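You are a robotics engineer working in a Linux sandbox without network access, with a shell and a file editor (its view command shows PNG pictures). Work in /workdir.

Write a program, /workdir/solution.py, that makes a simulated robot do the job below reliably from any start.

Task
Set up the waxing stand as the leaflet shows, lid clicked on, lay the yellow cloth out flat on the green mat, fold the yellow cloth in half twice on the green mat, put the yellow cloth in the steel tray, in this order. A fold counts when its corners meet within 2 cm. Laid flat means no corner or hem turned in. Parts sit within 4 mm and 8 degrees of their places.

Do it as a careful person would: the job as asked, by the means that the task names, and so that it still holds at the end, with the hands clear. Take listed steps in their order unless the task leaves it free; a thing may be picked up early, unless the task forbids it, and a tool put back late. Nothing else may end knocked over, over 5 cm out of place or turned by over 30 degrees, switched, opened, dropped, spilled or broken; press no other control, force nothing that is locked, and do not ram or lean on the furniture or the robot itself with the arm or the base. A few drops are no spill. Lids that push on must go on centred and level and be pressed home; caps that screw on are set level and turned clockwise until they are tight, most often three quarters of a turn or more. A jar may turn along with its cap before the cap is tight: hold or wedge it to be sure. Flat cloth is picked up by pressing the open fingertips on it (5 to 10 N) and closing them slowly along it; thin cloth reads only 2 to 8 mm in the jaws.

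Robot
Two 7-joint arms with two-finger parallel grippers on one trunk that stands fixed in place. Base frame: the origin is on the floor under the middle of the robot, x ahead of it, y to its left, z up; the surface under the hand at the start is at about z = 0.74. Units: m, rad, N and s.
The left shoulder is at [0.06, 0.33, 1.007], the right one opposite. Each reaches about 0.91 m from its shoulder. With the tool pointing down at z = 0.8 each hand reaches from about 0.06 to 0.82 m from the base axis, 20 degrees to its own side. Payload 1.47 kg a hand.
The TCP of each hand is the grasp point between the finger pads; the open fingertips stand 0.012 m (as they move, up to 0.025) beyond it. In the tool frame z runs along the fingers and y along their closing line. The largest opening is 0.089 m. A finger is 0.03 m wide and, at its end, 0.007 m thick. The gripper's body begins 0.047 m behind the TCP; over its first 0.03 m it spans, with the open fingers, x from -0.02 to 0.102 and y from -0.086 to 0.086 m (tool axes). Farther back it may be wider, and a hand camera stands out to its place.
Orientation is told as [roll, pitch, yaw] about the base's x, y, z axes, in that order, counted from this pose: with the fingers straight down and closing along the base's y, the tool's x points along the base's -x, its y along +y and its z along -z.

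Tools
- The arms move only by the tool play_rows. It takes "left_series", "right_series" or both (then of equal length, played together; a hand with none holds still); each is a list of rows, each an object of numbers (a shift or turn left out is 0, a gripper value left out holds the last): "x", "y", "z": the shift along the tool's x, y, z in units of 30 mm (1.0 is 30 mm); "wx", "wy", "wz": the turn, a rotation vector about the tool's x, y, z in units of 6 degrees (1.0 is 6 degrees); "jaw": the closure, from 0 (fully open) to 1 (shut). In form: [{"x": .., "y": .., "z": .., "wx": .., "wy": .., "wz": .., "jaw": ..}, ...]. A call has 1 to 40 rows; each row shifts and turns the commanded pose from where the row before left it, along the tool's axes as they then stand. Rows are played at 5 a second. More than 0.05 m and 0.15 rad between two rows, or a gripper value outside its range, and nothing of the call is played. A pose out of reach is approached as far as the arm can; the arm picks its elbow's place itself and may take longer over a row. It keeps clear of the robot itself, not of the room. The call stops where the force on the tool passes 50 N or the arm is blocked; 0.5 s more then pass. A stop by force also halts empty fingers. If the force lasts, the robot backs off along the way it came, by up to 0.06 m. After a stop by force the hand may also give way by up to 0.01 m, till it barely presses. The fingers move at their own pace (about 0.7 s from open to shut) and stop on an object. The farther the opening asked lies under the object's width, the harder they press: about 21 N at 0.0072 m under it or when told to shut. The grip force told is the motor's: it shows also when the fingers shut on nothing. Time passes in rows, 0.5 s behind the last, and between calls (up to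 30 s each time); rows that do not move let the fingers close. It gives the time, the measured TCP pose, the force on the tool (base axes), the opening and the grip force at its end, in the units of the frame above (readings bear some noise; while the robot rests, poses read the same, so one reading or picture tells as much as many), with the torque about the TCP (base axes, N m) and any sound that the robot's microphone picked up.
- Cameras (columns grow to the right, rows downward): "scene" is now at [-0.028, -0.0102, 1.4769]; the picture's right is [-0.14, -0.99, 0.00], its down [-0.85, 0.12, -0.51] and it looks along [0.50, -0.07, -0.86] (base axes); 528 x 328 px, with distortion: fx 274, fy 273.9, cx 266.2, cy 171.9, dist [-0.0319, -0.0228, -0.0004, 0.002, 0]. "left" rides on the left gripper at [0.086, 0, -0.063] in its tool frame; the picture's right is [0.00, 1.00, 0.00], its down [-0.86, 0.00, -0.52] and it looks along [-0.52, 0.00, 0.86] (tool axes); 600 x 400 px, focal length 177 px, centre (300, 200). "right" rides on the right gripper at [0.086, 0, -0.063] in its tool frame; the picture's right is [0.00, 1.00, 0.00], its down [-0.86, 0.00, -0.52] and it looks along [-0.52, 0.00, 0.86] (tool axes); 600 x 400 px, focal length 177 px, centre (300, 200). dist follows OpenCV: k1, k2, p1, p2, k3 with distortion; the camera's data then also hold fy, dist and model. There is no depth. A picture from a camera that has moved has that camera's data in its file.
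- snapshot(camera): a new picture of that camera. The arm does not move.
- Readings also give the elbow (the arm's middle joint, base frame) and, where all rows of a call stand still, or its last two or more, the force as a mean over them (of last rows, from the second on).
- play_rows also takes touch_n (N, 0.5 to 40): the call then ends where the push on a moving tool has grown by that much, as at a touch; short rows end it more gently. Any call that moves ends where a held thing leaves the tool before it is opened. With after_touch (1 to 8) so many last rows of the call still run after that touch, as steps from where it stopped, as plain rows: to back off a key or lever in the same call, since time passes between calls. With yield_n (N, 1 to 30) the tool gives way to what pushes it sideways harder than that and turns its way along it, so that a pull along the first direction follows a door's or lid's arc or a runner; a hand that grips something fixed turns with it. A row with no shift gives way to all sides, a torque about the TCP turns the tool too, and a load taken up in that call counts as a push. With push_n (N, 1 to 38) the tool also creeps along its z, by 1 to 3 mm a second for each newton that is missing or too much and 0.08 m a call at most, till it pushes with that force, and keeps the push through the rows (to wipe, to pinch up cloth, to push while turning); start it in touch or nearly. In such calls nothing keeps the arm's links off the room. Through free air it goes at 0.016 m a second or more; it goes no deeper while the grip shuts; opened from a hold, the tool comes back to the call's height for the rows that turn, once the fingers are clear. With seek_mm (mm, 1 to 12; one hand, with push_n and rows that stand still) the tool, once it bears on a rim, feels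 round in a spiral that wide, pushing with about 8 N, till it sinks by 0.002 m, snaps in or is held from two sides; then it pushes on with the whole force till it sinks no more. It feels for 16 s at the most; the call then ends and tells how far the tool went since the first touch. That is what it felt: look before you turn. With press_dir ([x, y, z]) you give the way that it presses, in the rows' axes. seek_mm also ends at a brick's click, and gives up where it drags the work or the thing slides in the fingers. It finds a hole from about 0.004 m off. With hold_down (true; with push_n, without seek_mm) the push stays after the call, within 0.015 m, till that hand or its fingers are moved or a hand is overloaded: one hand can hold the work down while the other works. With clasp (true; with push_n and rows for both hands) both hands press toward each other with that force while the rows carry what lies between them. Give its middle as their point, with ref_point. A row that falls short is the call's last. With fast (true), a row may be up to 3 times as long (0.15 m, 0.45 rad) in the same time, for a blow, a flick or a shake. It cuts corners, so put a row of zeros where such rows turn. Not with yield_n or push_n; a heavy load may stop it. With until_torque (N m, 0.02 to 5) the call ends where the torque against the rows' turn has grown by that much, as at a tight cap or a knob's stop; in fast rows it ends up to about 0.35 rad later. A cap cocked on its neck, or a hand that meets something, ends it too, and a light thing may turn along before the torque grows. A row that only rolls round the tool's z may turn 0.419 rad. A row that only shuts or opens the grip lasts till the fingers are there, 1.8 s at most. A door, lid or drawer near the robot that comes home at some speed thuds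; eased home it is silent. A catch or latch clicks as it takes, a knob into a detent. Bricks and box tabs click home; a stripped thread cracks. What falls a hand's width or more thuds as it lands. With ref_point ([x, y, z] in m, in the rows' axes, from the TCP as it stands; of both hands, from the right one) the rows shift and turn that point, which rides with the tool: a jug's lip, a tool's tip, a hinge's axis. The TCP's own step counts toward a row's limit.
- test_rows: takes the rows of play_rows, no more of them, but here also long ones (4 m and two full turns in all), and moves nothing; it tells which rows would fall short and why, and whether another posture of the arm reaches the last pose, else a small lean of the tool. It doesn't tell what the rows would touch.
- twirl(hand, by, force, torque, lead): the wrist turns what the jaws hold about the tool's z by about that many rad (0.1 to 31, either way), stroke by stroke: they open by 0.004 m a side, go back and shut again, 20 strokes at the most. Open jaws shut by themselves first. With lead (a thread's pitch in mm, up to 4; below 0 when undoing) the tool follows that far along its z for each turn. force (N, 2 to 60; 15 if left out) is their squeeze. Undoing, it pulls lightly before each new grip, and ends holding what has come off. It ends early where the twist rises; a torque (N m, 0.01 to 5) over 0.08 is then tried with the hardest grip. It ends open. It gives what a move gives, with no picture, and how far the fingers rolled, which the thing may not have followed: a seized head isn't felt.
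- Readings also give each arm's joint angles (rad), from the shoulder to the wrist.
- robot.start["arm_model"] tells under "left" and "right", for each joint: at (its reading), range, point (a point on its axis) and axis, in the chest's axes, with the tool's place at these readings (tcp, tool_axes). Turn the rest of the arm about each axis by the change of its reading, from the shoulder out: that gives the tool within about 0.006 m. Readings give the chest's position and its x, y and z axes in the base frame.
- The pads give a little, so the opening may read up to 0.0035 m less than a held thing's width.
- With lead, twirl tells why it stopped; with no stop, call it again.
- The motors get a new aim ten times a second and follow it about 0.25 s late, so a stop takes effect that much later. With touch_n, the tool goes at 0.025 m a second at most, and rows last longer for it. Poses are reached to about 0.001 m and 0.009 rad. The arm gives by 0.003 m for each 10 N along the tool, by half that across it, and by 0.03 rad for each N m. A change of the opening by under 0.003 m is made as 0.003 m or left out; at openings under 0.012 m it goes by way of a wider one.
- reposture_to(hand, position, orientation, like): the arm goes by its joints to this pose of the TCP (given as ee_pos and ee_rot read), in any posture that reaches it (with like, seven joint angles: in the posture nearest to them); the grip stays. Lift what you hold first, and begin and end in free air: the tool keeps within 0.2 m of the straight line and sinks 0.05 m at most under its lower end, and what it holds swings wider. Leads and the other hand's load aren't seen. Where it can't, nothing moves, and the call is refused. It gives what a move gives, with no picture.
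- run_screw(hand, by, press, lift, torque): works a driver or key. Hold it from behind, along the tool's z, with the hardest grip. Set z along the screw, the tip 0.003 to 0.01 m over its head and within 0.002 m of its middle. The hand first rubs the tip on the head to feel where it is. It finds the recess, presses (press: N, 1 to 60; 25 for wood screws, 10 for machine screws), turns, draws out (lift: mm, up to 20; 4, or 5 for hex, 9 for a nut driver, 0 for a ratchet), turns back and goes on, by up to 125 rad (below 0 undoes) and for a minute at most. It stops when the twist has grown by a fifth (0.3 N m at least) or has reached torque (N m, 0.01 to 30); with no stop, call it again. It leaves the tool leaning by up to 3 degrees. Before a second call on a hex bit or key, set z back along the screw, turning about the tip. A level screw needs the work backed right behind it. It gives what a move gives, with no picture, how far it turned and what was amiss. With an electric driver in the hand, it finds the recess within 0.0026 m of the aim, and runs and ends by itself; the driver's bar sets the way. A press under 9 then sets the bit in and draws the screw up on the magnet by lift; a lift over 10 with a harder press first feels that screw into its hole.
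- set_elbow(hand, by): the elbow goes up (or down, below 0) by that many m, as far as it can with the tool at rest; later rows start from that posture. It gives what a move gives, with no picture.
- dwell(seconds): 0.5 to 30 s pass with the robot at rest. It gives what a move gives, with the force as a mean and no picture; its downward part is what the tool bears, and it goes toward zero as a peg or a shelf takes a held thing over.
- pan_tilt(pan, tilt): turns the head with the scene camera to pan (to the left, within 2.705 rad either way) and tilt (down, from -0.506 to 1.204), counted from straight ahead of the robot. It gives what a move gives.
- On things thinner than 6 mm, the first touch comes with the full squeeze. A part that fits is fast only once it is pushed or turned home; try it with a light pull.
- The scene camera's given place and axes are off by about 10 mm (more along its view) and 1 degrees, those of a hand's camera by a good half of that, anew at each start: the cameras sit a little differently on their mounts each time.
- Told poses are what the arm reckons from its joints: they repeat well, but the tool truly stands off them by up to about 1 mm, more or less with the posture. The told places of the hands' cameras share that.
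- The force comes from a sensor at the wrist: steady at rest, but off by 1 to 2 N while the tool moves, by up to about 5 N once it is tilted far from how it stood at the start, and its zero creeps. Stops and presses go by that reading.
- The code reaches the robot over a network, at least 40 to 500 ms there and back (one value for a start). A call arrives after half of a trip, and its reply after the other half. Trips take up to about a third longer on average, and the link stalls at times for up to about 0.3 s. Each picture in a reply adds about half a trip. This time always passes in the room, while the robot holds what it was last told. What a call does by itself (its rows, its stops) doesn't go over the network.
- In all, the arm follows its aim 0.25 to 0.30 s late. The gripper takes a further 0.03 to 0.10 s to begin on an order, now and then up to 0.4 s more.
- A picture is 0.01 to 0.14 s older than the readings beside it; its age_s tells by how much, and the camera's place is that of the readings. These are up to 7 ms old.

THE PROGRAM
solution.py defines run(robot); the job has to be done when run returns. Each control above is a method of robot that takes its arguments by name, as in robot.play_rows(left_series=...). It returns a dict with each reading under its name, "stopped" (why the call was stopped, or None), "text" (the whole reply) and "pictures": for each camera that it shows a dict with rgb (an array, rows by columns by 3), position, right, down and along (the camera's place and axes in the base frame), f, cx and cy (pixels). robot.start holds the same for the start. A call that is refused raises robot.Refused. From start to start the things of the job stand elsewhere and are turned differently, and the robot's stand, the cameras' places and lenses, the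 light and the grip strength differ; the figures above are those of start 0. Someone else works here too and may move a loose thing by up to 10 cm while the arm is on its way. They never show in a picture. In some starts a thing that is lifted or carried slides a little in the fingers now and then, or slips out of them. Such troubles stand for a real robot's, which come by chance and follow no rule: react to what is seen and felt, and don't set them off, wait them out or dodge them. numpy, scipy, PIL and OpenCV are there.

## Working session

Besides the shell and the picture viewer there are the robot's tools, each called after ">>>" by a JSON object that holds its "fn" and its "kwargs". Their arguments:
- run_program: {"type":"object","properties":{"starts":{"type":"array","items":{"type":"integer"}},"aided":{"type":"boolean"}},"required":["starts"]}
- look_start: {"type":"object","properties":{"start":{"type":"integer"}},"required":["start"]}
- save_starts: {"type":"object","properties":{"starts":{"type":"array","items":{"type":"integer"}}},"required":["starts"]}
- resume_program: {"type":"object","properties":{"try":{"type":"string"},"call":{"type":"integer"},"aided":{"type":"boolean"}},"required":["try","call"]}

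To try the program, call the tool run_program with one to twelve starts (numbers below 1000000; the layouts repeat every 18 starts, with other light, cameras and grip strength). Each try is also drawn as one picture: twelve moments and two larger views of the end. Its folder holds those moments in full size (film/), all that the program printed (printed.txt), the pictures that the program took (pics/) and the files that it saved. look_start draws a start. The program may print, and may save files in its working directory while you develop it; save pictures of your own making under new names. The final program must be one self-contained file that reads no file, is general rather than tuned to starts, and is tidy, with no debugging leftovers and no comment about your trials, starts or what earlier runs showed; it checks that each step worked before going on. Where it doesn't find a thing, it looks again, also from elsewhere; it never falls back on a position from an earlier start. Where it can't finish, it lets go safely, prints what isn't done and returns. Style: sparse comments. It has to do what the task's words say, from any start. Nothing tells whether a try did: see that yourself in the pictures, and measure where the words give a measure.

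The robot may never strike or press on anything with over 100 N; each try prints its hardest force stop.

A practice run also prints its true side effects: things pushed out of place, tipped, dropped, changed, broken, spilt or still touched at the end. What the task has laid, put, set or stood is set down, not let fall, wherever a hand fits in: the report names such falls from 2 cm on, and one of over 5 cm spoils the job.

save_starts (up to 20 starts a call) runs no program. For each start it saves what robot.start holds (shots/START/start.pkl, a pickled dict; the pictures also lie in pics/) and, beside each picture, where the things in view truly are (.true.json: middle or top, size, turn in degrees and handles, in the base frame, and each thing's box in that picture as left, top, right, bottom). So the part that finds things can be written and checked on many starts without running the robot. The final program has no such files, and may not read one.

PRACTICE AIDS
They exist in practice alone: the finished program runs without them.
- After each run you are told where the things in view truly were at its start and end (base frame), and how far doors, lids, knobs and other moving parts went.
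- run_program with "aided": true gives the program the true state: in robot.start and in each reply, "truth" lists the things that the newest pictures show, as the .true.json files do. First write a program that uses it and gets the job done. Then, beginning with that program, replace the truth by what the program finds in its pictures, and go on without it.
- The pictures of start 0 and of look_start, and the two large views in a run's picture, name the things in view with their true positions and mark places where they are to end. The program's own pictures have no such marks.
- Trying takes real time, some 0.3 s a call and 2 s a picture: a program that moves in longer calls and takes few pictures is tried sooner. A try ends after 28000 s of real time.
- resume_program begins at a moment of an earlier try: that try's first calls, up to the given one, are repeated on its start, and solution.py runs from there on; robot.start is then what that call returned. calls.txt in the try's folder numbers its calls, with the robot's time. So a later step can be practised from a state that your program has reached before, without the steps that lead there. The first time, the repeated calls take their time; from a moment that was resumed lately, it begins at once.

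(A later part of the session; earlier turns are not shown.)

```bash
cd /workdir; cat dev/stand.py; cat st.sh lg.sh brief.sh kite.py
```

```text
PLATE_TOP = 0.748
RING, SLOTS = -0.085, (0.005, 0.095)


class Part:
    """A part of the stand. Each grip is the turn of the hand against the part, the width and a cost."""

    def __init__(self, name, shape, height, grips, finger_floor, seat, foot, entry):
        self.name, self.shape, self.height, self.grips = name, shape, height, grips
        self.finger_floor, self.seat, self.foot, self.entry = finger_floor, seat, foot, entry
        self.seated = shape.lifted(foot - TABLE)

    def cloud(self, place, foot=TABLE):
        top = min(self.height, self.shape.points[:, 2].max() - TABLE + 0.003)
        return np.r_[prism(self.shape.outline, place, foot, foot + top),
                     prism(circle(0.009, 8), place, foot + top, foot + self.height)]


def all_round(width):
    return [(turn, width, 0) for turn in np.arange(24) * np.pi / 12]


REST = Shape(rectangle(0.016, 0.07), 0.788, 'blue', 0.2, solid_from=0.743)
REST.points[:, 2] = np.interp(np.abs(REST.points[:, 1]), [0.0215, 0.022, 0.027], [0.78, 0.789, 0.794])
REST_GRIPS = [(np.pi / 2, 0.016, 0), (-np.pi / 2, 0.016, 0), (0, 0.07, 1.5), (np.pi, 0.07, 1.5)]
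POT = Part('pot', Shape(circle(0.0237), 0.798, 'red', 0.25, rim=True), 0.058, all_round(0.05), 0.026,
           RING, PLATE_TOP, 0.03)
LID = Part('lid', Shape(circle(0.028), 0.756, 'red', 0.3, solid_from=0.742), 0.016, all_round(0.056), 0.0025,
           RING, 0.798, 0.02)
DAUBER = Part('dauber', Shape(circle(0.0205), 0.78, 'orange', 0.15), 0.074, all_round(0.018), 0.045, RING, 0.774, 0.05)
RESTS = [Part(name, REST, 0.054, REST_GRIPS, 0.017, slot, PLATE_TOP, 0.024)
         for name, slot in zip(('first rest', 'second rest'), SLOTS)]
BILLET = Part('billet', Shape(rectangle(0.14, 0.04), 0.764, 'bright', 0.4, cell=0.003), 0.024,
              [(0, 0.04, 0), (np.pi, 0.04, 0)], 0.003, np.mean(SLOTS), 0.788, 0.024)
BILLET.seated = Shape(BILLET.shape.outline, 0.812, 'warm', 0.04, cell=0.003)
PARTS = [POT, LID, DAUBER, *RESTS, BILLET]


class Stand:
    """Sets up the waxing stand with the left hand."""
    hand = 'left'

    def __init__(self, site):
        self.site, self.body = site, site.body
        self.plate = None
        self.loose = {}
        self.pot_offset = np.zeros(3)
        self.left = list(PARTS)

    def overview(self, attempt=0):
        site = self.site
        spots = ([(0.12, 0.22, 1.6, 0), (0.12, 0.42, 3.1, 0.35), (-0.03, 0.38, 0.6, 0)],
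                 [(0.1, 0.05, 1.0, 0), (0.18, 0.3, 3.1, 0.45), (0.05, 0.5, 4.6, 0)])[attempt % 2]
        return [site.look_from(self.hand, at(site.mat[:2] + (x, y), TABLE + 0.31), yaw, np.array([lean, 0]), jaw=1)
                for x, y, yaw, lean in spots]

    def area(self):
        return self.site.mat[:2] + [-0.2, -0.15], self.site.mat[:2] + [0.36, 0.7]

    def find_parts(self, views):
        self.loose.clear()
        for shape in dict.fromkeys(part.shape for part in reversed(self.left)):
            parts = [part for part in self.left if part.shape is shape]
            for part, place in zip(parts, shape.search(views, *self.area(), len(parts), self.taken_up)):
                self.note(part, shape.fit(views, place, (3, 2))[0])

    def taken_up(self, xy):
        """Where no further part can be standing."""
        taken = self.site.behind_leaflet(xy)
        for place, half in [(self.plate, (0.125, 0.05))] + [
                (self.loose[p.name], p.shape.outline.max(0) + 0.005) for p in self.left if p.name in self.loose]:
            taken |= np.all(np.abs(turned(xy - place[:2], -place[2])) < half, -1)
        return taken

    def note(self, part, place):
        self.loose[part.name] = place
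        self.site.obstacles[part.name] = part.cloud(place)

    def find_plate(self, views):
        site = self.site
        for place in PLATE.search(views, *self.area()):
            views = [site.look_from(self.hand, at(placed([[along, 0.0]], place)[0], TABLE + 0.21), place[2] + np.pi / 2)
                     for along in (-0.06, 0.06)]
            place, share = PLATE.fit(views, place)
            if share > 0.5:
                self.plate = min((place + [0, 0, turn] for turn in (0, np.pi)), key=lambda p: -self.slot_marks(views, p))
                site.obstacles['plate'] = np.r_[
                    prism(circle(0.032), self.seat(RING), PLATE_TOP, 0.77),
                    np.concatenate([prism(rectangle(0.028, 0.084), self.seat(s), PLATE_TOP, 0.762) for s in SLOTS])]
                return True
        return False

    @staticmethod
    def slot_marks(views, place):
        """How much straight edge there is where the outer slot would be with the plate lying this way round."""
        across = np.arange(-0.018, 0.0181, 0.001) + SLOTS[1]
        grid = np.stack(np.meshgrid(across, np.linspace(-0.03, 0.03, 25), [0.758]), -1)[:, :, 0]
        total = 0
        for view in views:
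            px = view.project(placed(grid, place))
            if view.shows(px).all():
                total += np.abs(np.median(np.diff(sample(view.tone('bright'), px), axis=1), axis=0)).sum()
        return total

    def seat(self, along):
        return np.r_[placed([[along, 0.0]], self.plate)[0], self.plate[2]]

    def target(self, part):
        return self.seat(part.seat) + {LID: 1, DAUBER: 0.5}.get(part, 0) * self.pot_offset

    def survey(self, mat_views):
        site = self.site
        for attempt in range(3):
            views = self.overview(attempt)
            site.calibrate(self.hand, mat_views + views)
            if site.leaflet is None:
                site.note_leaflet(views + mat_views[-1:])
            if self.plate is not None or self.find_plate(views):
                self.find_parts(views)
                if len(self.loose) == len(self.left):
                    return
        if self.plate is None:
            raise Trouble('the base plate is not to be seen')

    def inspect(self, shape, place, within):
        """Finds an outline from straight above, near the given place."""
        long = shape.radius > 0.05
        yaw = place[2] + np.pi / 2 if long else None
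        if long and np.cos(yaw - azimuth(self.hand, place)) > 0:
            yaw += np.pi
        for _ in range(3):
            view = self.site.look_from(self.hand, at(place, shape.z + (0.2 if long else 0.16)), yaw, jaw=0)
            found = shape.near([view], place, within)
            if found is None or np.linalg.norm(found[:2] - place[:2]) < 0.008:
                break
            place = found
        return found

    def locate(self, part):
        for attempt in range(4):
            place = self.inspect(part.shape, self.loose[part.name], 0.02) if part.name in self.loose else None
            if place is not None:
                self.note(part, place)
                return place
            self.find_parts(self.overview(attempt))
        raise Trouble(f'the {part.name} is not to be found')

    def holds(self, part, place, foot, turns, width, lean):
        """Poses of the hand that hold the part at this place."""
        depth, drop = min(0.012, part.height / 2), 0.015 * abs(np.sin(lean))
        for turn in turns:
            yaw = own_yaw(self.hand, place, place[2] + turn)
            pose = Pose(at(place, foot + part.finger_floor + depth * np.cos(lean) + drop), yaw, lean * heading(yaw))
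            yield pose.shifted((depth - fingertip(width)) * pose.R[:, 2])

    def cost(self, pose, width, cloud, lift):
        cost = max(strain(self.hand, pose), strain(self.hand, pose.shifted(lift * UP)))
        if np.isfinite(cost):
            room = min(self.site.room(pose.shifted(z * UP), width, cloud) for z in (0, lift / 2))
            cost += 300 * max(0, 0.012 - room) + 50 * (room < 0.001)
        return cost + 0.15 * abs(pose.yaw - self.body.aim[self.hand].yaw)

    def plan(self, part, place, foot):
        """The best pair of poses for taking the part and for setting it in."""
        cloud, seat = self.site.cloud(but=[part.name]), self.target(part)
        around = self.site.cloud(but=[part.name, 'plate'] + [p.name for p in PARTS if p.seat == part.seat])
        best = (np.inf,)
        for lean in sorted(np.arange(-0.9, 0.91, 0.075), key=abs):
            if 5 * abs(lean) > best[0]:
                break
            for width in {grip[1] for grip in part.grips}:
                turns, _, extra = zip(*(grip for grip in part.grips if grip[1] == width))
                gap = min(OPENING, width + 0.022)
                take = min((self.cost(p, gap, cloud, part.height), i, p)
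                           for i, p in enumerate(self.holds(part, place, foot, turns, width, lean)))
                if take[0] < best[0]:
                    put = min((self.cost(p, width + 0.012, around, 0.04), i, p)
                              for i, p in enumerate(self.holds(part, seat, part.foot, turns, width, lean)))
                    best = min(best, (take[0] + put[0] + extra[0], width, gap, take[2], put[2]), key=lambda b: b[0])
        if not np.isfinite(best[0]):
            raise Trouble(f'the {part.name} is out of reach')
        return best[1:]

    def take(self, part, shape, place, foot):
        """Grips the part if it is still at its place; gives its width and the poses here and at its seat."""
        body, site, hand = self.body, self.site, self.hand
        width, gap, take, put = self.plan(part, place, foot)
        above = take.shifted((part.height - part.finger_floor + 0.012) * UP)
        if not site.travel(hand, above, floor=0.85, jaw=jaw_for(gap), but=[part.name]):
            return None
        now = shape.near([site.look(hand)], place, 0.006)
        log('check', part.name, now is not None and (now - place).round(4), 'lean', take.lean.round(2), 'w', width)
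        if now is None or np.linalg.norm(now[:2] - place[:2]) > 0.0045:
            return None
        if self.lower(take, 6, step=0.01) < 0.002:
            body.grip([hand], np.linspace(jaw_for(gap), jaw_for(width - 0.01), 5))
            body.grip([hand], [1])
            if self.holding(width):
                return width, take, put
            body.grip([hand], [jaw_for(gap)] * 3)
        body.go(hand, above)
        return None

    def lower(self, goal, force, step=0.004):
        """Goes down until the hand bears on something, twice to be sure; gives its height over the goal."""
        height = np.inf
        for _ in range(4):
            arrived = self.body.go(self.hand, goal, step=step, rest=1, touch_n=force)
            before, height = height, self.body.pose(self.hand).p[2] - goal.p[2]
            if arrived or before - height < 0.002:
                break
        return height

    def holding(self, width):
        return abs(self.body.width(self.hand) - width + 0.001) < 0.004 and 'left the tool' not in str(self.body.state['stopped'])

    def carry(self, part, width, foot, put):
        site, here = self.site, self.body.aim[self.hand]
        cloud = site.cloud(but=['leaflet'])
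        path = np.linspace(here.p[:2], put.p[:2], 20)
        near = np.linalg.norm(cloud[:, None, :2] - path, axis=-1).min(1) < part.shape.radius + 0.03
        floor = cloud[near, 2].max(initial=TABLE) + 0.018 + here.p[2] - foot
        self.body.go(self.hand, here.shifted(0.02 * UP), step=0.01)
        arrived = self.holding(width) and site.travel(self.hand, put.shifted((part.entry + 0.008) * UP), floor, step=0.03)
        return arrived and self.holding(width)

    def set_in(self, part, put):
        """Lowers the held part into its seat; tells whether it went in."""
        body, hand = self.body, self.hand
        height = self.lower(put.shifted(-0.005 * UP), 4) - 0.005
        log('touch', part.name, round(height, 4))
        if height > (0.011 if part is BILLET else 0.007):
            body.grip([hand], [1] * 3, push_n=8, seek_mm=6, press_dir=[float(v) for v in -put.R[2]])
            height = body.pose(hand).p[2] - put.p[2]
            log('seek', part.name, (body.pose(hand).p - put.p).round(4), body.force(hand))
        return height < (0.016 if part in (POT, DAUBER) else 0.012)

    def press(self, snaps, most):
        """Presses down a millimetre at a time until the lid is heard to snap."""
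        start = self.body.aim[self.hand]
        for depth in np.arange(0.001, 0.013, 0.001):
            if self.body.snaps > snaps or self.body.force(self.hand)[2] > most:
                break
            self.body.go(self.hand, start.shifted(-depth * UP), rest=1)

    def press_lid_home(self, place, snaps):
        pose = min((Pose(at(place, LID.seated.z + fingertip(0.036)), own_yaw(self.hand, place, yaw), lean)
                    for yaw in np.arange(12) * np.pi / 6 for lean in [(0, 0)]),
                   key=lambda p: self.cost(p, 0.036, self.site.cloud(but=['pot', 'lid']), 0.03))
        self.site.travel(self.hand, pose.shifted(0.025 * UP), jaw=jaw_for(0.036), but=['pot', 'lid'])
        self.lower(pose.shifted(-0.003 * UP), 4)
        self.press(snaps, 30)
        self.body.go(self.hand, pose.shifted(0.03 * UP), step=0.015)

    def let_go(self, part, width):
        body, hand = self.body, self.hand
        if body.force(hand)[2] > 3:
            body.go(hand, body.pose(hand))
        body.grip([hand], [jaw_for(width + 0.012)] * 3)
        body.go(hand, body.aim[hand].shifted((part.height - part.finger_floor + 0.02) * UP), step=0.015)

    def put_back(self, part, width, take):
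        body, hand = self.body, self.hand
        body.go(hand, body.aim[hand].shifted(0.02 * UP), step=0.01)
        self.site.travel(hand, take.shifted(0.02 * UP), floor=body.aim[hand].p[2] + 0.02, step=0.03)
        self.lower(take.shifted(-0.004 * UP), 4)
        self.let_go(part, width)

    def fit(self, part):
        body, site, hand = self.body, self.site, self.hand
        seat, snaps, misplaced = self.seat(part.seat), body.snaps, None
        for _ in range(7):
            shape, place, foot = misplaced or (part.shape, self.locate(part), TABLE)
            grip = self.take(part, shape, place, foot)
            if grip is None:
                continue
            width, take, put = grip
            truth(self, part, 'taken')
            misplaced = None
            site.obstacles.pop(part.name, None)
            carried = self.carry(part, width, foot, put)
            truth(self, part, 'carried' if carried else 'LOST')
            if not (carried and self.set_in(part, put)):
                if self.holding(width):
                    self.put_back(part, width, take)
                continue
            if part is LID:
                self.press(snaps, 18)
            self.let_go(part, width)
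            site.obstacles[part.name] = part.cloud(seat, part.foot)
            place = self.inspect(part.seated, seat, 0.008 if part is not BILLET else 0.02)
            log('seen', part.name, place is not None and (place - seat).round(4))
            truth(self, part, 'set')
            if place is None:
                self.loose.pop(part.name, None)
            elif part in (DAUBER, BILLET) and np.linalg.norm(place[:2] - self.target(part)[:2]) > 0.0024:
                misplaced = part.seated, place, part.foot
            else:
                for _ in range(2):
                    if part is LID and body.snaps == snaps:
                        self.press_lid_home(place, snaps)
                if part is LID and body.snaps == snaps:
                    raise Trouble('the lid did not click on')
                if part in (POT, LID):
                    self.pot_offset = np.r_[place[:2] - seat[:2], 0]
                return
        raise Trouble(f'the {part.name} could not be set in')

    def set_up(self):
        while self.left:
            self.fit(self.left[0])
            self.loose.pop(self.left.pop(0).name, None)
#!/bin/bash
cd /workdir; for d in $(ls -d runs/$1_start* | sort -V); do echo "== $d"; grep -E 'STAGE|CRASH|Error|Trouble|Slipped|Refused' $d/log.txt | sed -E 's/STAGE //; s/^ *[0-9.]+ //; s/ xy  z.*//; s/,//g' | cut -c1-170; done
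#!/bin/bash
# lg.sh rundir [full]
if [ -n "$2" ]; then sed -E 's/d01 12 23 30 02 13//' $1/log.txt | cut -c1-250; else sed -E 's/TRUE +[a-z]* ?\[\[.*\]\]/T/; s/d01 12 23 30 02 13//' $1/log.txt | cut -c1-200; fi
#!/bin/bash
cd /workdir; for d in $(ls -d runs/$1_start* | sort -V); do echo "== $d"; grep -E 'STAGE|Trouble:|Error|Slipped:|Refused|short|sides \[[0-9. ]*\]$|lifted|trail | tip |hanging|>>|too close|lengths' $d/log.txt | sed -E 's/STAGE /\n   * /; s/^ *[0-9.]+ //; s/ xy  z.*//; s/,//g; s/tip \[.*\] (True|False) \[/tip \1 [/; s/ room.*//; s/#[0-9]+ (lifted|tip|hanging)/\1/; s/0\.00([0-9])/\1/g' | cut -c1-130 | tr '\n' ';' | sed 's/;   \*/\n   */g'; echo; done
import re,glob,sys,numpy as np
np.set_printoptions(linewidth=200)
for d in sorted(sum([glob.glob(f'runs/{r}_start*') for r in sys.argv[1:]],[]),key=lambda s:(s[:8],int(s.split('start')[1]))):
    L=open(d+'/log.txt').read().split('\n'); print(d[5:]); n=0
    T=lambda i: np.array(eval(re.search(r'(\[\[.*?\]\])',L[i+1]).group(1)))
    for i,l in enumerate(L):
        if 'STAGE open' in l: break
        if ' heap ' in l: V=[np.array([float(v) for v in g.replace(","," ").split()]) for g in re.findall(r"\[([^\]]*)\]",l)]; tr=V[0][2]; inw=np.arctan2(V[2][1],V[2][0])
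        if ' trail ' in l:
            y0,y=map(float,l.split()[-2:])
            if not n: first=y0
            n+=1
        try:
            if ' trailed' in l:
                o=T(i); r=((o-o[1])*1000).round().astype(int); print('   trail twist',round(y-(first+np.pi/2-inw)+2*np.pi,2),'c0',r[0],'c2',r[2],'c3',r[3])
            if ' hanging 0.3' in l or (' laid' in l and n>0):
                o=T(i); r=((o-(o[1]+o[3])/2)*1000).round().astype(int); print('     ',l.split()[2],'c0',r[0],'c2',r[2],'c1',r[1])
                if 'laid' in l: n=-99
        except Exception as e: print(e)
```

```bash
cd /workdir; sed -n 436,480p dev/cloth.py; ./brief.sh 096 | cut -c1-900 | head -80
```

```text
        if regrip:
            self.trail(self.body.aim['right'].yaw)
            self.let_go('right')
            inward = self.take_tip((0, 1))
        face_up = self.body.aim['right'].yaw + np.pi / 2 - bearing(inward)
        for twist in TWISTS:
            tail = self.trail(face_up + twist)
            seen = self.look_at('left', tail, np.pi / 2 + turn)
            if not seen:
                return False
            pinch, clean = self.corner_pinch('left', seen, [0, 1], turn)
            if clean or twist == TWISTS[-1]:
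                break
            self.aside('left')
        if not self.pinch({'left': pinch}):
            return False
        self.lay(0.19 * end, -0.11 * end, 0.26, 0.36, {'left': np.pi / 2 + turn, 'right': self.body.aim['right'].yaw}, -ROLL[0] * end)
        self.let_go('right')
        seen = self.look_at('right', self.spot(0.07 * end, -0.02, 0), turn - np.pi / 2)
        if not seen or not self.pinch({'right': self.corner_pinch('right', seen, [end, -0.5], turn, 0.015)[0]}):
            return False
        self.lay_flat()
        return True

    def lay_flat(self):
        """Lays the cloth down from two neighbouring corners and smooths out the pinches."""
        end, yaws = self.end, {h: side * np.pi / 2 for h, side in SIDE.items()}
        stop = end * (CLOTH / 2 - FLAP - 0.034)
        gap = self.lay(-0.2 * end, stop - 0.04 * end, CLOTH - FLAP, CLOTH - 0.022, yaws)
        upright = {h: Pose(self.spot(stop, side * gap / 2, 0.772), yaws[h]) for h, side in SIDE.items()}
        lean = next(a for a in np.arange(0.65, -0.01, -0.05) if a < 0.01 or all(stretch(h, swung(p, [a * end, 0])) < ARM_SPAN for h, p in upright.items()))
        for back, above in ((0, 0.034), (0.008, 0.005)):
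            self.carry({h: [swung(p, [lean * end, 0]).shifted([-back * end, 0, above])] for h, p in upright.items()}, step=0.01)
        log('lean', round(lean, 2)); refresh('left'); cloth_truth('landed')
        self.carry({h: [p.shifted([-0.008 * end, 0, 0])] for h, p in upright.items()})
        jaws = self.unpinch(HANDS, np.array([end, 0]))
        self.drag({h: np.array([0.012 * end, side * 0.003]) for h, side in SIDE.items()}, {h: [jaws] * 4 for h in HANDS}, 8)
        self.rise(HANDS)

    def unpinch(self, hands, outward=np.zeros(2), push=8, width=0.068):
        """Opens the pads along the cloth, so that they draw the ridge flat; only the outward one moves, if there is one."""
        self.bear({h: 1 for h in hands}, push); cloth_truth('down')
        for begin, opening in ((0, 0.02), (0.02, width)):
            jaws = np.linspace(jaw_for(max(begin, 0.012)), jaw_for(opening), 5 if opening < 0.03 else 9)
            self.drag({h: outward * (opening - begin) / 2 for h in hands}, {h: jaws for h in hands}, push)
== runs/096_start0
#4 
   * variant 0.95 0.047;lifted [21];#16 trail -3.62 -4.59;tip True [84 68];lifted [21];hanging 0.349;tip True [148 144];#51    >> play_rows ['stopped in row 3 (right hand): the held thing left the tool; the commanded pose is now the measured one'];lifted [23];#52 
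   * slipped open_up the cloth slipped out of the fingers;#60 survey 0.324 True blunt [35. 13. 28. 32.] sides [157.  36. 242. 244.];#60 
   * open_up open 0.32 [41 86 237 207 49 212];
== runs/096_start1
#5 
   * variant 1.3 0.032;lifted [88];#18 trail -2.76 -4.25;tip True [104 148];lifted [21];hanging 0.359;tip True [148 144];lifted [21];hanging 0.292;#73    >> play_rows ['stopped in row 2 (right hand): the held thing left the tool; the commanded pose is now the measured one'];#76 survey 0.955 True blunt [ 2.  3.  6. 10.] sides [314. 288. 312. 298.];#76 
   * open_up open 0.95 [315 291 315 298 433 429];#86 survey 0.967 True blunt [2. 3. 5. 7.] sides [313. 289. 312. 298.];#86 
   * smooth open 0.96 [316 291 315 297 434 429];
== runs/096_start2
#4 
   * variant 1.65 0.047;lifted [2];#15 trail -2.84 -3.88;tip False [64 144];#24 trail -3.88 -3.73;tip False [68 140];#33 trail -3.73 -4.73;tip True [80 128];lifted [2];hanging 0.345;tip True [120 80];lifted [36];#70 
   * slipped open_up the hands are in the way of each other;#77 survey 0.334 True blunt [ 7.  6. 18. 12.] sides [271. 114. 163. 219.];#77 
   * open_up open 0.32 [177 163 246 202 45 290];
== runs/096_start3
#4 
   * variant 0.95 0.047;lifted [2];#14 trail -3.03 -4.59;tip False [8 8];#23 trail -4.59 -3.74;tip False [8 108];#32 trail -3.74 -4.74;tip False [60 120];#41 trail -4.74 -4.23;tip False [64 132];lifted [25];hanging 0.35;tip True [88 148];lifted [25];hanging 0.286;#101    >> play_rows ['stopped in row 2 (right hand): the held thing left the tool; the commanded pose is now the measured one'];#104 survey 0.924 True blunt [4. 5. 2. 6.] sides [310. 283. 304. 307.];#104 
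   * open_up open 0.91 [304 284 312 309 437 417];#112 survey 0.934 True blunt [3. 5. 6. 4.] sides [310. 285. 297. 307.];#112 
   * smooth open 0.91 [297 287 312 309 436 416];
== runs/096_start8
#4 
   * variant 1.3 0.047;lifted [21];#16 trail -2.83 -4.23;tip True [80 140];#30    >> play_rows ['stopped in row 3 (left hand): the held thing left the tool; the commanded pose is now the measured one'];lifted [0.0];lifted [21];hanging 0.354;tip True [88 148];lifted [21];hanging 0.292;#81    >> play_rows ['stopped in row 2 (right hand): the held thing left the tool; the commanded pose is now the measured one'];#84 survey 0.939 True blunt [6. 2. 7. 6.] sides [312. 296. 312. 293.];#84 
   * open_up open 0.93 [315 299 315 297 431 437];#95 survey 0.957 True blunt [6. 2. 5. 5.] sides [312. 296. 313. 293.];#95 
   * smooth open 0.95 [317 300 315 297 431 438];
== runs/096_start9
#4 
   * variant 1.65 0.032;lifted [2];#15 trail -3.27 -3.88;tip False [100 88];#24 trail -3.88 -3.73;tip False [8 8];#33 trail -3.73 -4.73;tip False [8 8];#42 trail -4.73 -4.22;tip False [8 8];lifted [2];hanging 0.354;tip True [128 148];lifted [2];hanging 0.292;#103    >> play_rows ['stopped in row 2 (left hand): the held thing left the tool; the commanded pose is now the measured one'];#106 survey 0.961 True blunt [ 9. 12.  3.  3.] sides [308. 307. 309. 307.];#106 
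   * open_up open 0.94 [310 308 310 311 436 441];#117 survey 0.968 True blunt [ 9. 11.  3.  4.] sides [304. 309. 309. 308.];#117 
   * smooth open 0.95 [311 305 311 311 435 441];
== runs/096_start10
#4 
   * variant 0.95 0.047;lifted [2];#15 trail -3.15 -4.58;tip False [8 8];#24 trail -4.58 -3.73;tip False [8 8];#33 trail -3.73 -4.73;tip False [20 8];#42 trail -4.73 -4.22;tip False [12 8];lifted [2];hanging 0.342;tip True [108 120];lifted [2];hanging 0.292;#102 survey 0.842 True blunt [4. 3. 8. 7.] sides [308. 232. 312. 291.];#102 
   * open_up open 0.82 [202 312 280 311 405 379];#111 survey 0.841 True blunt [5. 3. 2. 6.] sides [308. 224. 303. 289.];#111 
   * smooth open 0.83 [202 304 282 311 400 378];
== runs/096_start11
#5 
   * variant 1.3 0.047;lifted [21];#18 trail -2.72 -4.26;tip True [148 108];lifted [23];hanging 0.36;tip True [100 140];lifted [21];hanging 0.292;#77    >> play_rows ['stopped in row 2 (right hand): the held thing left the tool; the commanded pose is now the measured one'];#80 survey 0.944 True blunt [ 4.  3. 13.  8.] sides [318. 291. 310. 299.];#80 
   * open_up open 0.92 [308 295 317 302 434 430];#89 survey 0.954 True blunt [ 4.  2. 14.  6.] sides [318. 300. 298. 301.];#89 
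   * smooth open 0.93 [296 305 317 304 433 431];
== runs/096_start12
#5 
   * variant 1.65 0.047;lifted [19];#16 trail -2.53 -3.9;tip False [72 120];#25 trail -3.9 -3.75;tip True [84 104];lifted [19];hanging 0.342;tip True [116 144];lifted [17];hanging 0.292;#84    >> play_rows ['stopped in row 2 (left hand): the held thing left the tool; the commanded pose is now the measured one'];#87 survey 0.938 True blunt [4. 1. 2. 5.] sides [315. 298. 313. 299.];#87 
   * open_up open 0.93 [314 295 315 301 431 436];#96 survey 0.955 True blunt [4. 1. 2. 2.] sides [315. 298. 313. 298.];#96 
   * smooth open 0.95 [313 294 315 298 429 434];
== runs/096_start13
#4 
   * variant 0.95 0.032;lifted [23];#16 trail -3.5 -4.61;tip False [8 8];#25 trail -4.61 -3.76;tip False [8 8];#34 trail -3.76 -4.76;tip True [84 136];lifted [2];hanging 0.36;tip True [148 148];lifted [2];hanging 0.291;#95    >> play_rows ['stopped in row 2 (right hand): the held thing left the tool; the commanded pose is now the measured one'];#98 survey 0.962 True blunt [8. 3. 6. 4.] sides [316. 298. 299. 307.];#98 
   * open_up open 0.95 [298 317 310 298 427 437];#109 survey 0.97 True blunt [8. 3. 6. 4.] sides [316. 298. 299. 306.];#109 
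   * smooth open 0.96 [299 317 310 298 427 438];
== runs/096_start15
#4 
   * variant 1.3 0.047;lifted [2];#16 trail -3.3 -4.23;tip False [8 8];#25 trail -4.23 -3.73;tip False [72 120];#34 trail -3.73 -4.73;tip True [100 136];lifted [2];hanging 0.36;tip True [92 148];lifted [2];hanging 0.292;#92    >> play_rows ['stopped in row 2 (left hand): the held thing left the tool; the commanded pose is now the measured one'];#95 survey 0.952 True blunt [2. 1. 6. 6.] sides [315. 305. 315. 289.];#95 
   * open_up open 0.94 [315 299 313 292 425 437];#100    >> play_rows ['stopped in row 2 (right hand): the held thing left the tool; the commanded pose is now the measured one'];#103 survey 0.975 True blunt [2. 0. 4. 4.] sides [314. 306. 315. 291.];#103 
   * smooth open 0.96 [317 301 313 293 427 439];
== runs/096_start17
#4 
   * variant 1.65 0.047;lifted [24];#16 trail -2.88 -3.91;tip True [144 64];lifted [2];hanging 0.346;tip True [104 144];lifted [2];hanging 0.292;#81    >> play_rows ['stopped in row 2 (left hand): the held thing left the tool; the commanded pose is now the measured one'];#84 survey 0.917 True blunt [ 4.  3.  9. 11.] sides [310. 292. 306. 290.];#84 
   * open_up open 0.91 [295 300 313 296 429 423];#94 survey 0.917 True blunt [ 4.  3. 10. 11.] sides [310. 290. 306. 290.];#94 
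   * smooth open 0.91 [294 300 313 296 428 423];
```

```bash
cd /workdir; cat dev/run_tail.py; diff dev/cloth_v6.py dev/cloth_v7.py | head -220; ls runs | tail -60 | tr '\n' ' '
```

```text
@guarded
def run(robot):
    b,site,c=calibrated(robot)
    k=[0,1,2,3,8,9,10,11,12,13,15,17].index(START[0])
    P=np.pi
    seq=[[1.4+P,0.8+P,1.4],[1.4,1.4+P,1.4],[2.0+P,1.4+P,0.8],[2.2,1.4,1.4+P]][k%4]
    c.aside('left')
    inward=c.take_heap()
    base=b.aim['right'].yaw+np.pi/2-bearing(inward)
    def peek(c):
        p=b.aim['right'].p
        site.travel('left',Pose([p[0],p[1]+0.2,0.95],np.pi/2,(0,-1.0)),floor=0.95)
        refresh('left'); log('peek',p[:2]); cloth_truth()
        c.aside('left')
    HOOK.append(peek)
    for twist in seq:
        tail=c.trail(base+twist)
        seen=c.look_at('left',tail,np.pi/2)
        if seen: c.corner_pinch('left',seen,[0,1],0)
        c.aside('left')
3c3
< CLOTH = 0.316
---
> CLOTH = 0.314
7c7
< TWISTS = [1.3, 1.8, 0.8, 1.31]
---
> TWISTS = (-1.75, 0.8, -2.3, 1.4, -1.5)
130c130
<         self.tray, self.pinched = None, {}
---
>         self.tray, self.whereabouts, self.pinched, self.rounds = None, None, {}, 7
152a153
>             self.whereabouts = seen.centre
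314a316
>         site.park(*HANDS)
324c326
<         site, point = self.site, self.find()
---
>         site, point = self.site, self.find() if self.whereabouts is None else self.whereabouts
342c344
<     def take_heap(self):
---
>     def take_tip(self, favoured=(0, 0)):
343a346,349
>         def merit(tip):
>             reach = np.linalg.norm(tip - SHOULDER['right'][:2])
>             return np.linalg.norm(tip - middle) + tip @ favoured - 3 * max(0, reach - 0.74, 0.3 - reach)
> 
347,348c353,354
<             tip, inward = seen.tip(max(seen.edge - middle, key=np.linalg.norm), 0.06)
<             place = tip + (0.038 + 0.012 * attempt) * inward
---
>             tip, inward = max((seen.tip(heading(a), 0.06) for a in np.arange(0, 6.2, np.pi / 12)), key=lambda t: merit(t[0]))
>             place = tip + (0.038 + 0.01 * attempt) * inward
349a356,357
>             if abs(outside) > 0.04:
>                 place, along = place + 0.005 * inward, turned(inward, np.pi / 4)
352,353c360
<             if self.pinch({'right': Pinch.around(place, along if abs(outside) < 0.04 else across(inward), 0.044, yaw)},
<                           top=TABLE + 0.03, firm=0.0018, wider=0.06 if outside > 0.04 else 0.04):
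---
>             if self.pinch({'right': Pinch.around(place, along, 0.044, yaw)}, top=TABLE + 0.03, firm=0.0018):
364c371
<         yaw = np.clip(wrap(yaw + np.pi) - np.pi, azimuth('right', start) - 5.9, -1.0)
---
>         yaw = np.clip(wrap(yaw + np.pi) - np.pi, azimuth('right', start) - 5.9, azimuth('right', end) - 0.25)
368a376
>         self.whereabouts = end[:2] + [0, 0.18]
415c423,424
<             self.carry({h: [swung(p, [roll, 0])] for h, (p,) in self.pair(begin + 0.1, top, gap, yaws).items()}, rest=4); cloth_truth('rolled')
---
>             rolled = self.pair(begin + 0.12 * roll, top, gap, yaws)
>             self.carry({h: [drawn_in(h, swung(p, [roll, 0]))] for h, (p,) in rolled.items()}, rest=4); cloth_truth('rolled')
422c431
<     def open_up(self):
---
>     def open_up(self, regrip):
426,427c435,440
<         inward = self.take_heap()
<         flaps_beneath = self.body.aim['right'].yaw + np.pi / 2 - bearing(inward)
---
>         inward = self.take_tip()
>         if regrip:
>             self.trail(self.body.aim['right'].yaw)
>             self.let_go('right')
>             inward = self.take_tip((0, 1))
>         face_up = self.body.aim['right'].yaw + np.pi / 2 - bearing(inward)
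429c442
<             tail = self.trail(flaps_beneath + twist)
---
>             tail = self.trail(face_up + twist)
439c452
<         self.lay(0.19 * end, -0.11 * end, 0.26, 0.36, {'left': np.pi / 2 + turn, 'right': self.body.aim['right'].yaw}, 0.8 * (end < 0))
---
>         self.lay(0.19 * end, -0.11 * end, 0.26, 0.36, {'left': np.pi / 2 + turn, 'right': self.body.aim['right'].yaw}, -ROLL[0] * end)
447,454c460
<     def spread(self, seen):
<         """Lifts the cloth by the two corners at one end and lays it down again."""
<         if not self.pinch({h: self.corner_pinch(h, seen, [self.end, side])[0] for h, side in SIDE.items()}):
<             return False
<         self.lay_flat()
<         return True
< 
<     def lay_flat(self, push=8, width=0.046):
---
>     def lay_flat(self):
457,458c463,464
<         stop = end * (CLOTH / 2 - FLAP - 0.018)
<         gap = self.lay(-0.19 * end, stop - 0.04 * end, CLOTH - FLAP, CLOTH - 0.024, yaws)
---
>         stop = end * (CLOTH / 2 - FLAP - 0.034)
>         gap = self.lay(-0.2 * end, stop - 0.04 * end, CLOTH - FLAP, CLOTH - 0.022, yaws)
465c471,477
<         self.bear({h: 1 for h in HANDS}, push); cloth_truth('down')
---
>         jaws = self.unpinch(HANDS, np.array([end, 0]))
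>         self.drag({h: np.array([0.012 * end, side * 0.003]) for h, side in SIDE.items()}, {h: [jaws] * 4 for h in HANDS}, 8)
>         self.rise(HANDS)
> 
>     def unpinch(self, hands, outward=np.zeros(2), push=8, width=0.068):
>         """Opens the pads along the cloth, so that they draw the ridge flat; only the outward one moves, if there is one."""
>         self.bear({h: 1 for h in hands}, push); cloth_truth('down')
467,468c479,480
<             jaws = np.linspace(jaw_for(max(begin, 0.012)), jaw_for(opening), 5)
<             self.drag({h: np.array([end * (opening - begin) / 2, 0]) for h in HANDS}, {h: jaws for h in HANDS}, push)
---
>             jaws = np.linspace(jaw_for(max(begin, 0.012)), jaw_for(opening), 5 if opening < 0.03 else 9)
>             self.drag({h: outward * (opening - begin) / 2 for h in hands}, {h: jaws for h in hands}, push)
470c482
<                 self.level_pads({h: jaws[-1] for h in HANDS}, push)
---
>                 self.level_pads({h: jaws[-1] for h in hands}, push)
472,473c484
<         self.drag({h: np.array([0.022 * end, side * 0.004]) for h, side in SIDE.items()}, {h: jaws[[-1] * 5] for h in HANDS}, push)
<         self.rise(HANDS)
---
>         return jaws[-1]
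479d489
<         other = HANDS[hand == 'left']
482c492
<             self.aside(other)
---
>             self.aside(HANDS[hand == 'left'])
489,497c499,514
<         """Draws out the hem where it falls most short of the square."""
<         meets = seen.corners()[1]
<         a, b = meets[[0, 1] if self.end > 0 else [2, 3]]
<         outward = -across(unit(b - a))
<         point = seen.crossing((a + b) / 2, outward, 0.012)
<         short = CLOTH - (point - seen.crossing(point, -outward)) @ outward
<         log('smooth', point, round(short, 4))
<         self.iron(point, outward, np.clip(short + 0.008, 0.012, 0.035))
<         return True
---
>         """Draws out the hem that was held wherever the cloth falls short of its length."""
>         tried = np.zeros(5)
>         for _ in range(5):
>             a, b = seen.corners()[1][[0, 1] if self.end > 0 else [2, 3]]
>             outward = -across(unit(b - a))
>             points = [seen.crossing(p, outward, 0.01) for p in np.linspace(a + 0.05 * (b - a), b + 0.05 * (a - b), 5)]
>             short = np.array([CLOTH - (p - seen.crossing(p, -outward, 0.01)) @ outward for p in points])
>             due = short * [1, 0.7, 0.7, 0.7, 1] - 0.008 * tried
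>             worst = due.argmax()
>             log('short', (short * 1000).round(), worst)
>             if due[worst] < 0.008:
>                 break
>             self.iron(points[worst], outward, np.clip(short[worst] + 0.01, 0.016, 0.036))
>             tried[worst] += 1
>             seen = self.survey(); stage('iron')
>         return seen
505c522
<         log('  lengths', hand, (np.array(lengths) * 1000).round())
---
>         log('  lengths', hand, (np.array(lengths) * 1000).round()); cloth_truth()
508,509c525,526
<     def even_out(self, way, wanted):
<         """Gathers more cloth from the longer side, till the pinches part it as wanted."""
---
>     def parted_evenly(self, way):
>         """Whether the pinches have the cloth by its middle; if not, they are undone."""
511,517c528,533
<         for _ in range(3):
<             off = {h: self.surplus(h, way, side * outward) - wanted for h, side in SIDE.items()}
<             again = {h: Pinch.around(self.fingertips(h) + o / 2 * way, way, abs(o) + 0.014) for h, o in off.items() if 0.005 < abs(o) < 0.05}
<             if not again:
<                 break
<             self.close_again(again, 7)
<         return self.holding(*HANDS)
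---
>         if not any(abs(self.surplus(h, way, side * outward)) > 0.017 for h, side in SIDE.items()):
>             return True
>         self.body.follow({h: [self.pinched[h].shifted(0.003 * UP)] for h in HANDS}, step=0.01)
>         self.unpinch(HANDS)
>         self.rise(HANDS)
>         return False
542,545c558,562
<     def fold_once(self, seen, offset=0.007):
<         """The far half goes below and is left a little longer, so that its hem can be pinched afterwards."""
<         meets = seen.corners()[1]
<         middles = {'left': (meets[1] + meets[2]) / 2, 'right': (meets[0] + meets[3]) / 2}
---
>     def fold_once(self, seen, width=0.045):
>         """Takes the side hems by their middles; what the cloth lacks in length is mostly in the hem that was held."""
>         meets, middles = seen.corners()[1], {}
>         for hand, (far, near) in (('left', meets[[1, 2]]), ('right', meets[[0, 3]])):
>             middles[hand] = (far + near) / 2 + 0.3 * self.end * (CLOTH * unit(far - near) - (far - near))
547,549c564,567
<         ahead, surplus = -across(left), offset + 0.0015
<         if not (self.pinch({h: Pinch.around(middles[h] - side * 0.014 * left - surplus / 2 * ahead, ahead, 0.04, side * 1.57)
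<                             for h, side in SIDE.items()}) and self.even_out(ahead, surplus)):
---
>         ahead = -across(left)
>         pinches = {h: Pinch.around(seen.crossing(middles[h], side * left) - side * 0.014 * left, ahead, width, side * np.pi / 2)
>                    for h, side in SIDE.items()}
>         if not (self.pinch(pinches) and self.parted_evenly(ahead)):
554c572
<     def fold_again(self, seen, lean=0.4, inset=0.002, width=0.044):
---
>     def fold_again(self, seen, lean=0.4, inset=0.013, width=0.045):
558,559c576,577
<         ahead, middle = -across(left), (hem + fold) / 2
<         hem, fold = seen.crossing(middle, -ahead), seen.crossing(middle, ahead)
---
>         ahead = -across(left)
>         hem, fold = seen.crossing(hem, -ahead), seen.crossing(fold, ahead)
562c580
<         pinches = {h: Pinch.around(p, left, width, SIDE[h] * np.pi) for h, p in ((near, hem), (far, fold - 0.013 * ahead))}
---
>         pinches = {h: Pinch.around(p, left, width, SIDE[h] * np.pi) for h, p in ((near, hem + inset * ahead), (far, fold - inset * ahead))}
564,566c582,584
<         poses = {near: edge.shifted(-(fingertip(width) + 0.003) * edge.R[:, 2]), far: self.pinch_pose(far, pinches[far], LYING + 0.004, self.site.cloud())}
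<         self.press(poses, {h: jaw_for(width) for h in HANDS}, 7)
<         if not (self.gather(pinches, 7) and self.even_out(-left, 0.002)):
---
>         poses = {near: edge.shifted(-(fingertip(width) + 0.004) * edge.R[:, 2]), far: self.pinch_pose(far, pinches[far], LYING + 0.006, self.site.cloud())}
>         self.press(poses, {h: jaw_for(width) for h in HANDS}, 8)
>         if not (self.gather(pinches, 8) and self.parted_evenly(left)):
568c586
<         self.fold(-left, middle - 0.08 * left)
091_start9 092_start9 093_start9 094_start9 095_start0 095_start1 095_start10 095_start11 095_start12 095_start13 095_start15 095_start17 095_start2 095_start3 095_start8 095_start9 096_start0 096_start1 096_start10 096_start11 096_start12 096_start13 096_start15 096_start17 096_start2 096_start3 096_start8 096_start9 097_start0 097_start1 097_start10 097_start11 097_start12 097_start13 097_start15 097_start17 097_start2 097_start3 097_start8 097_start9 098_start0 098_start1 098_start10 098_start11 098_start12 098_start13 098_start15 098_start17 098_start2 098_start3 098_start8 098_start9 099_start9 100_start9 101_start9 102_start9 103_start9 104_start9 105_start9 106_start9 
```

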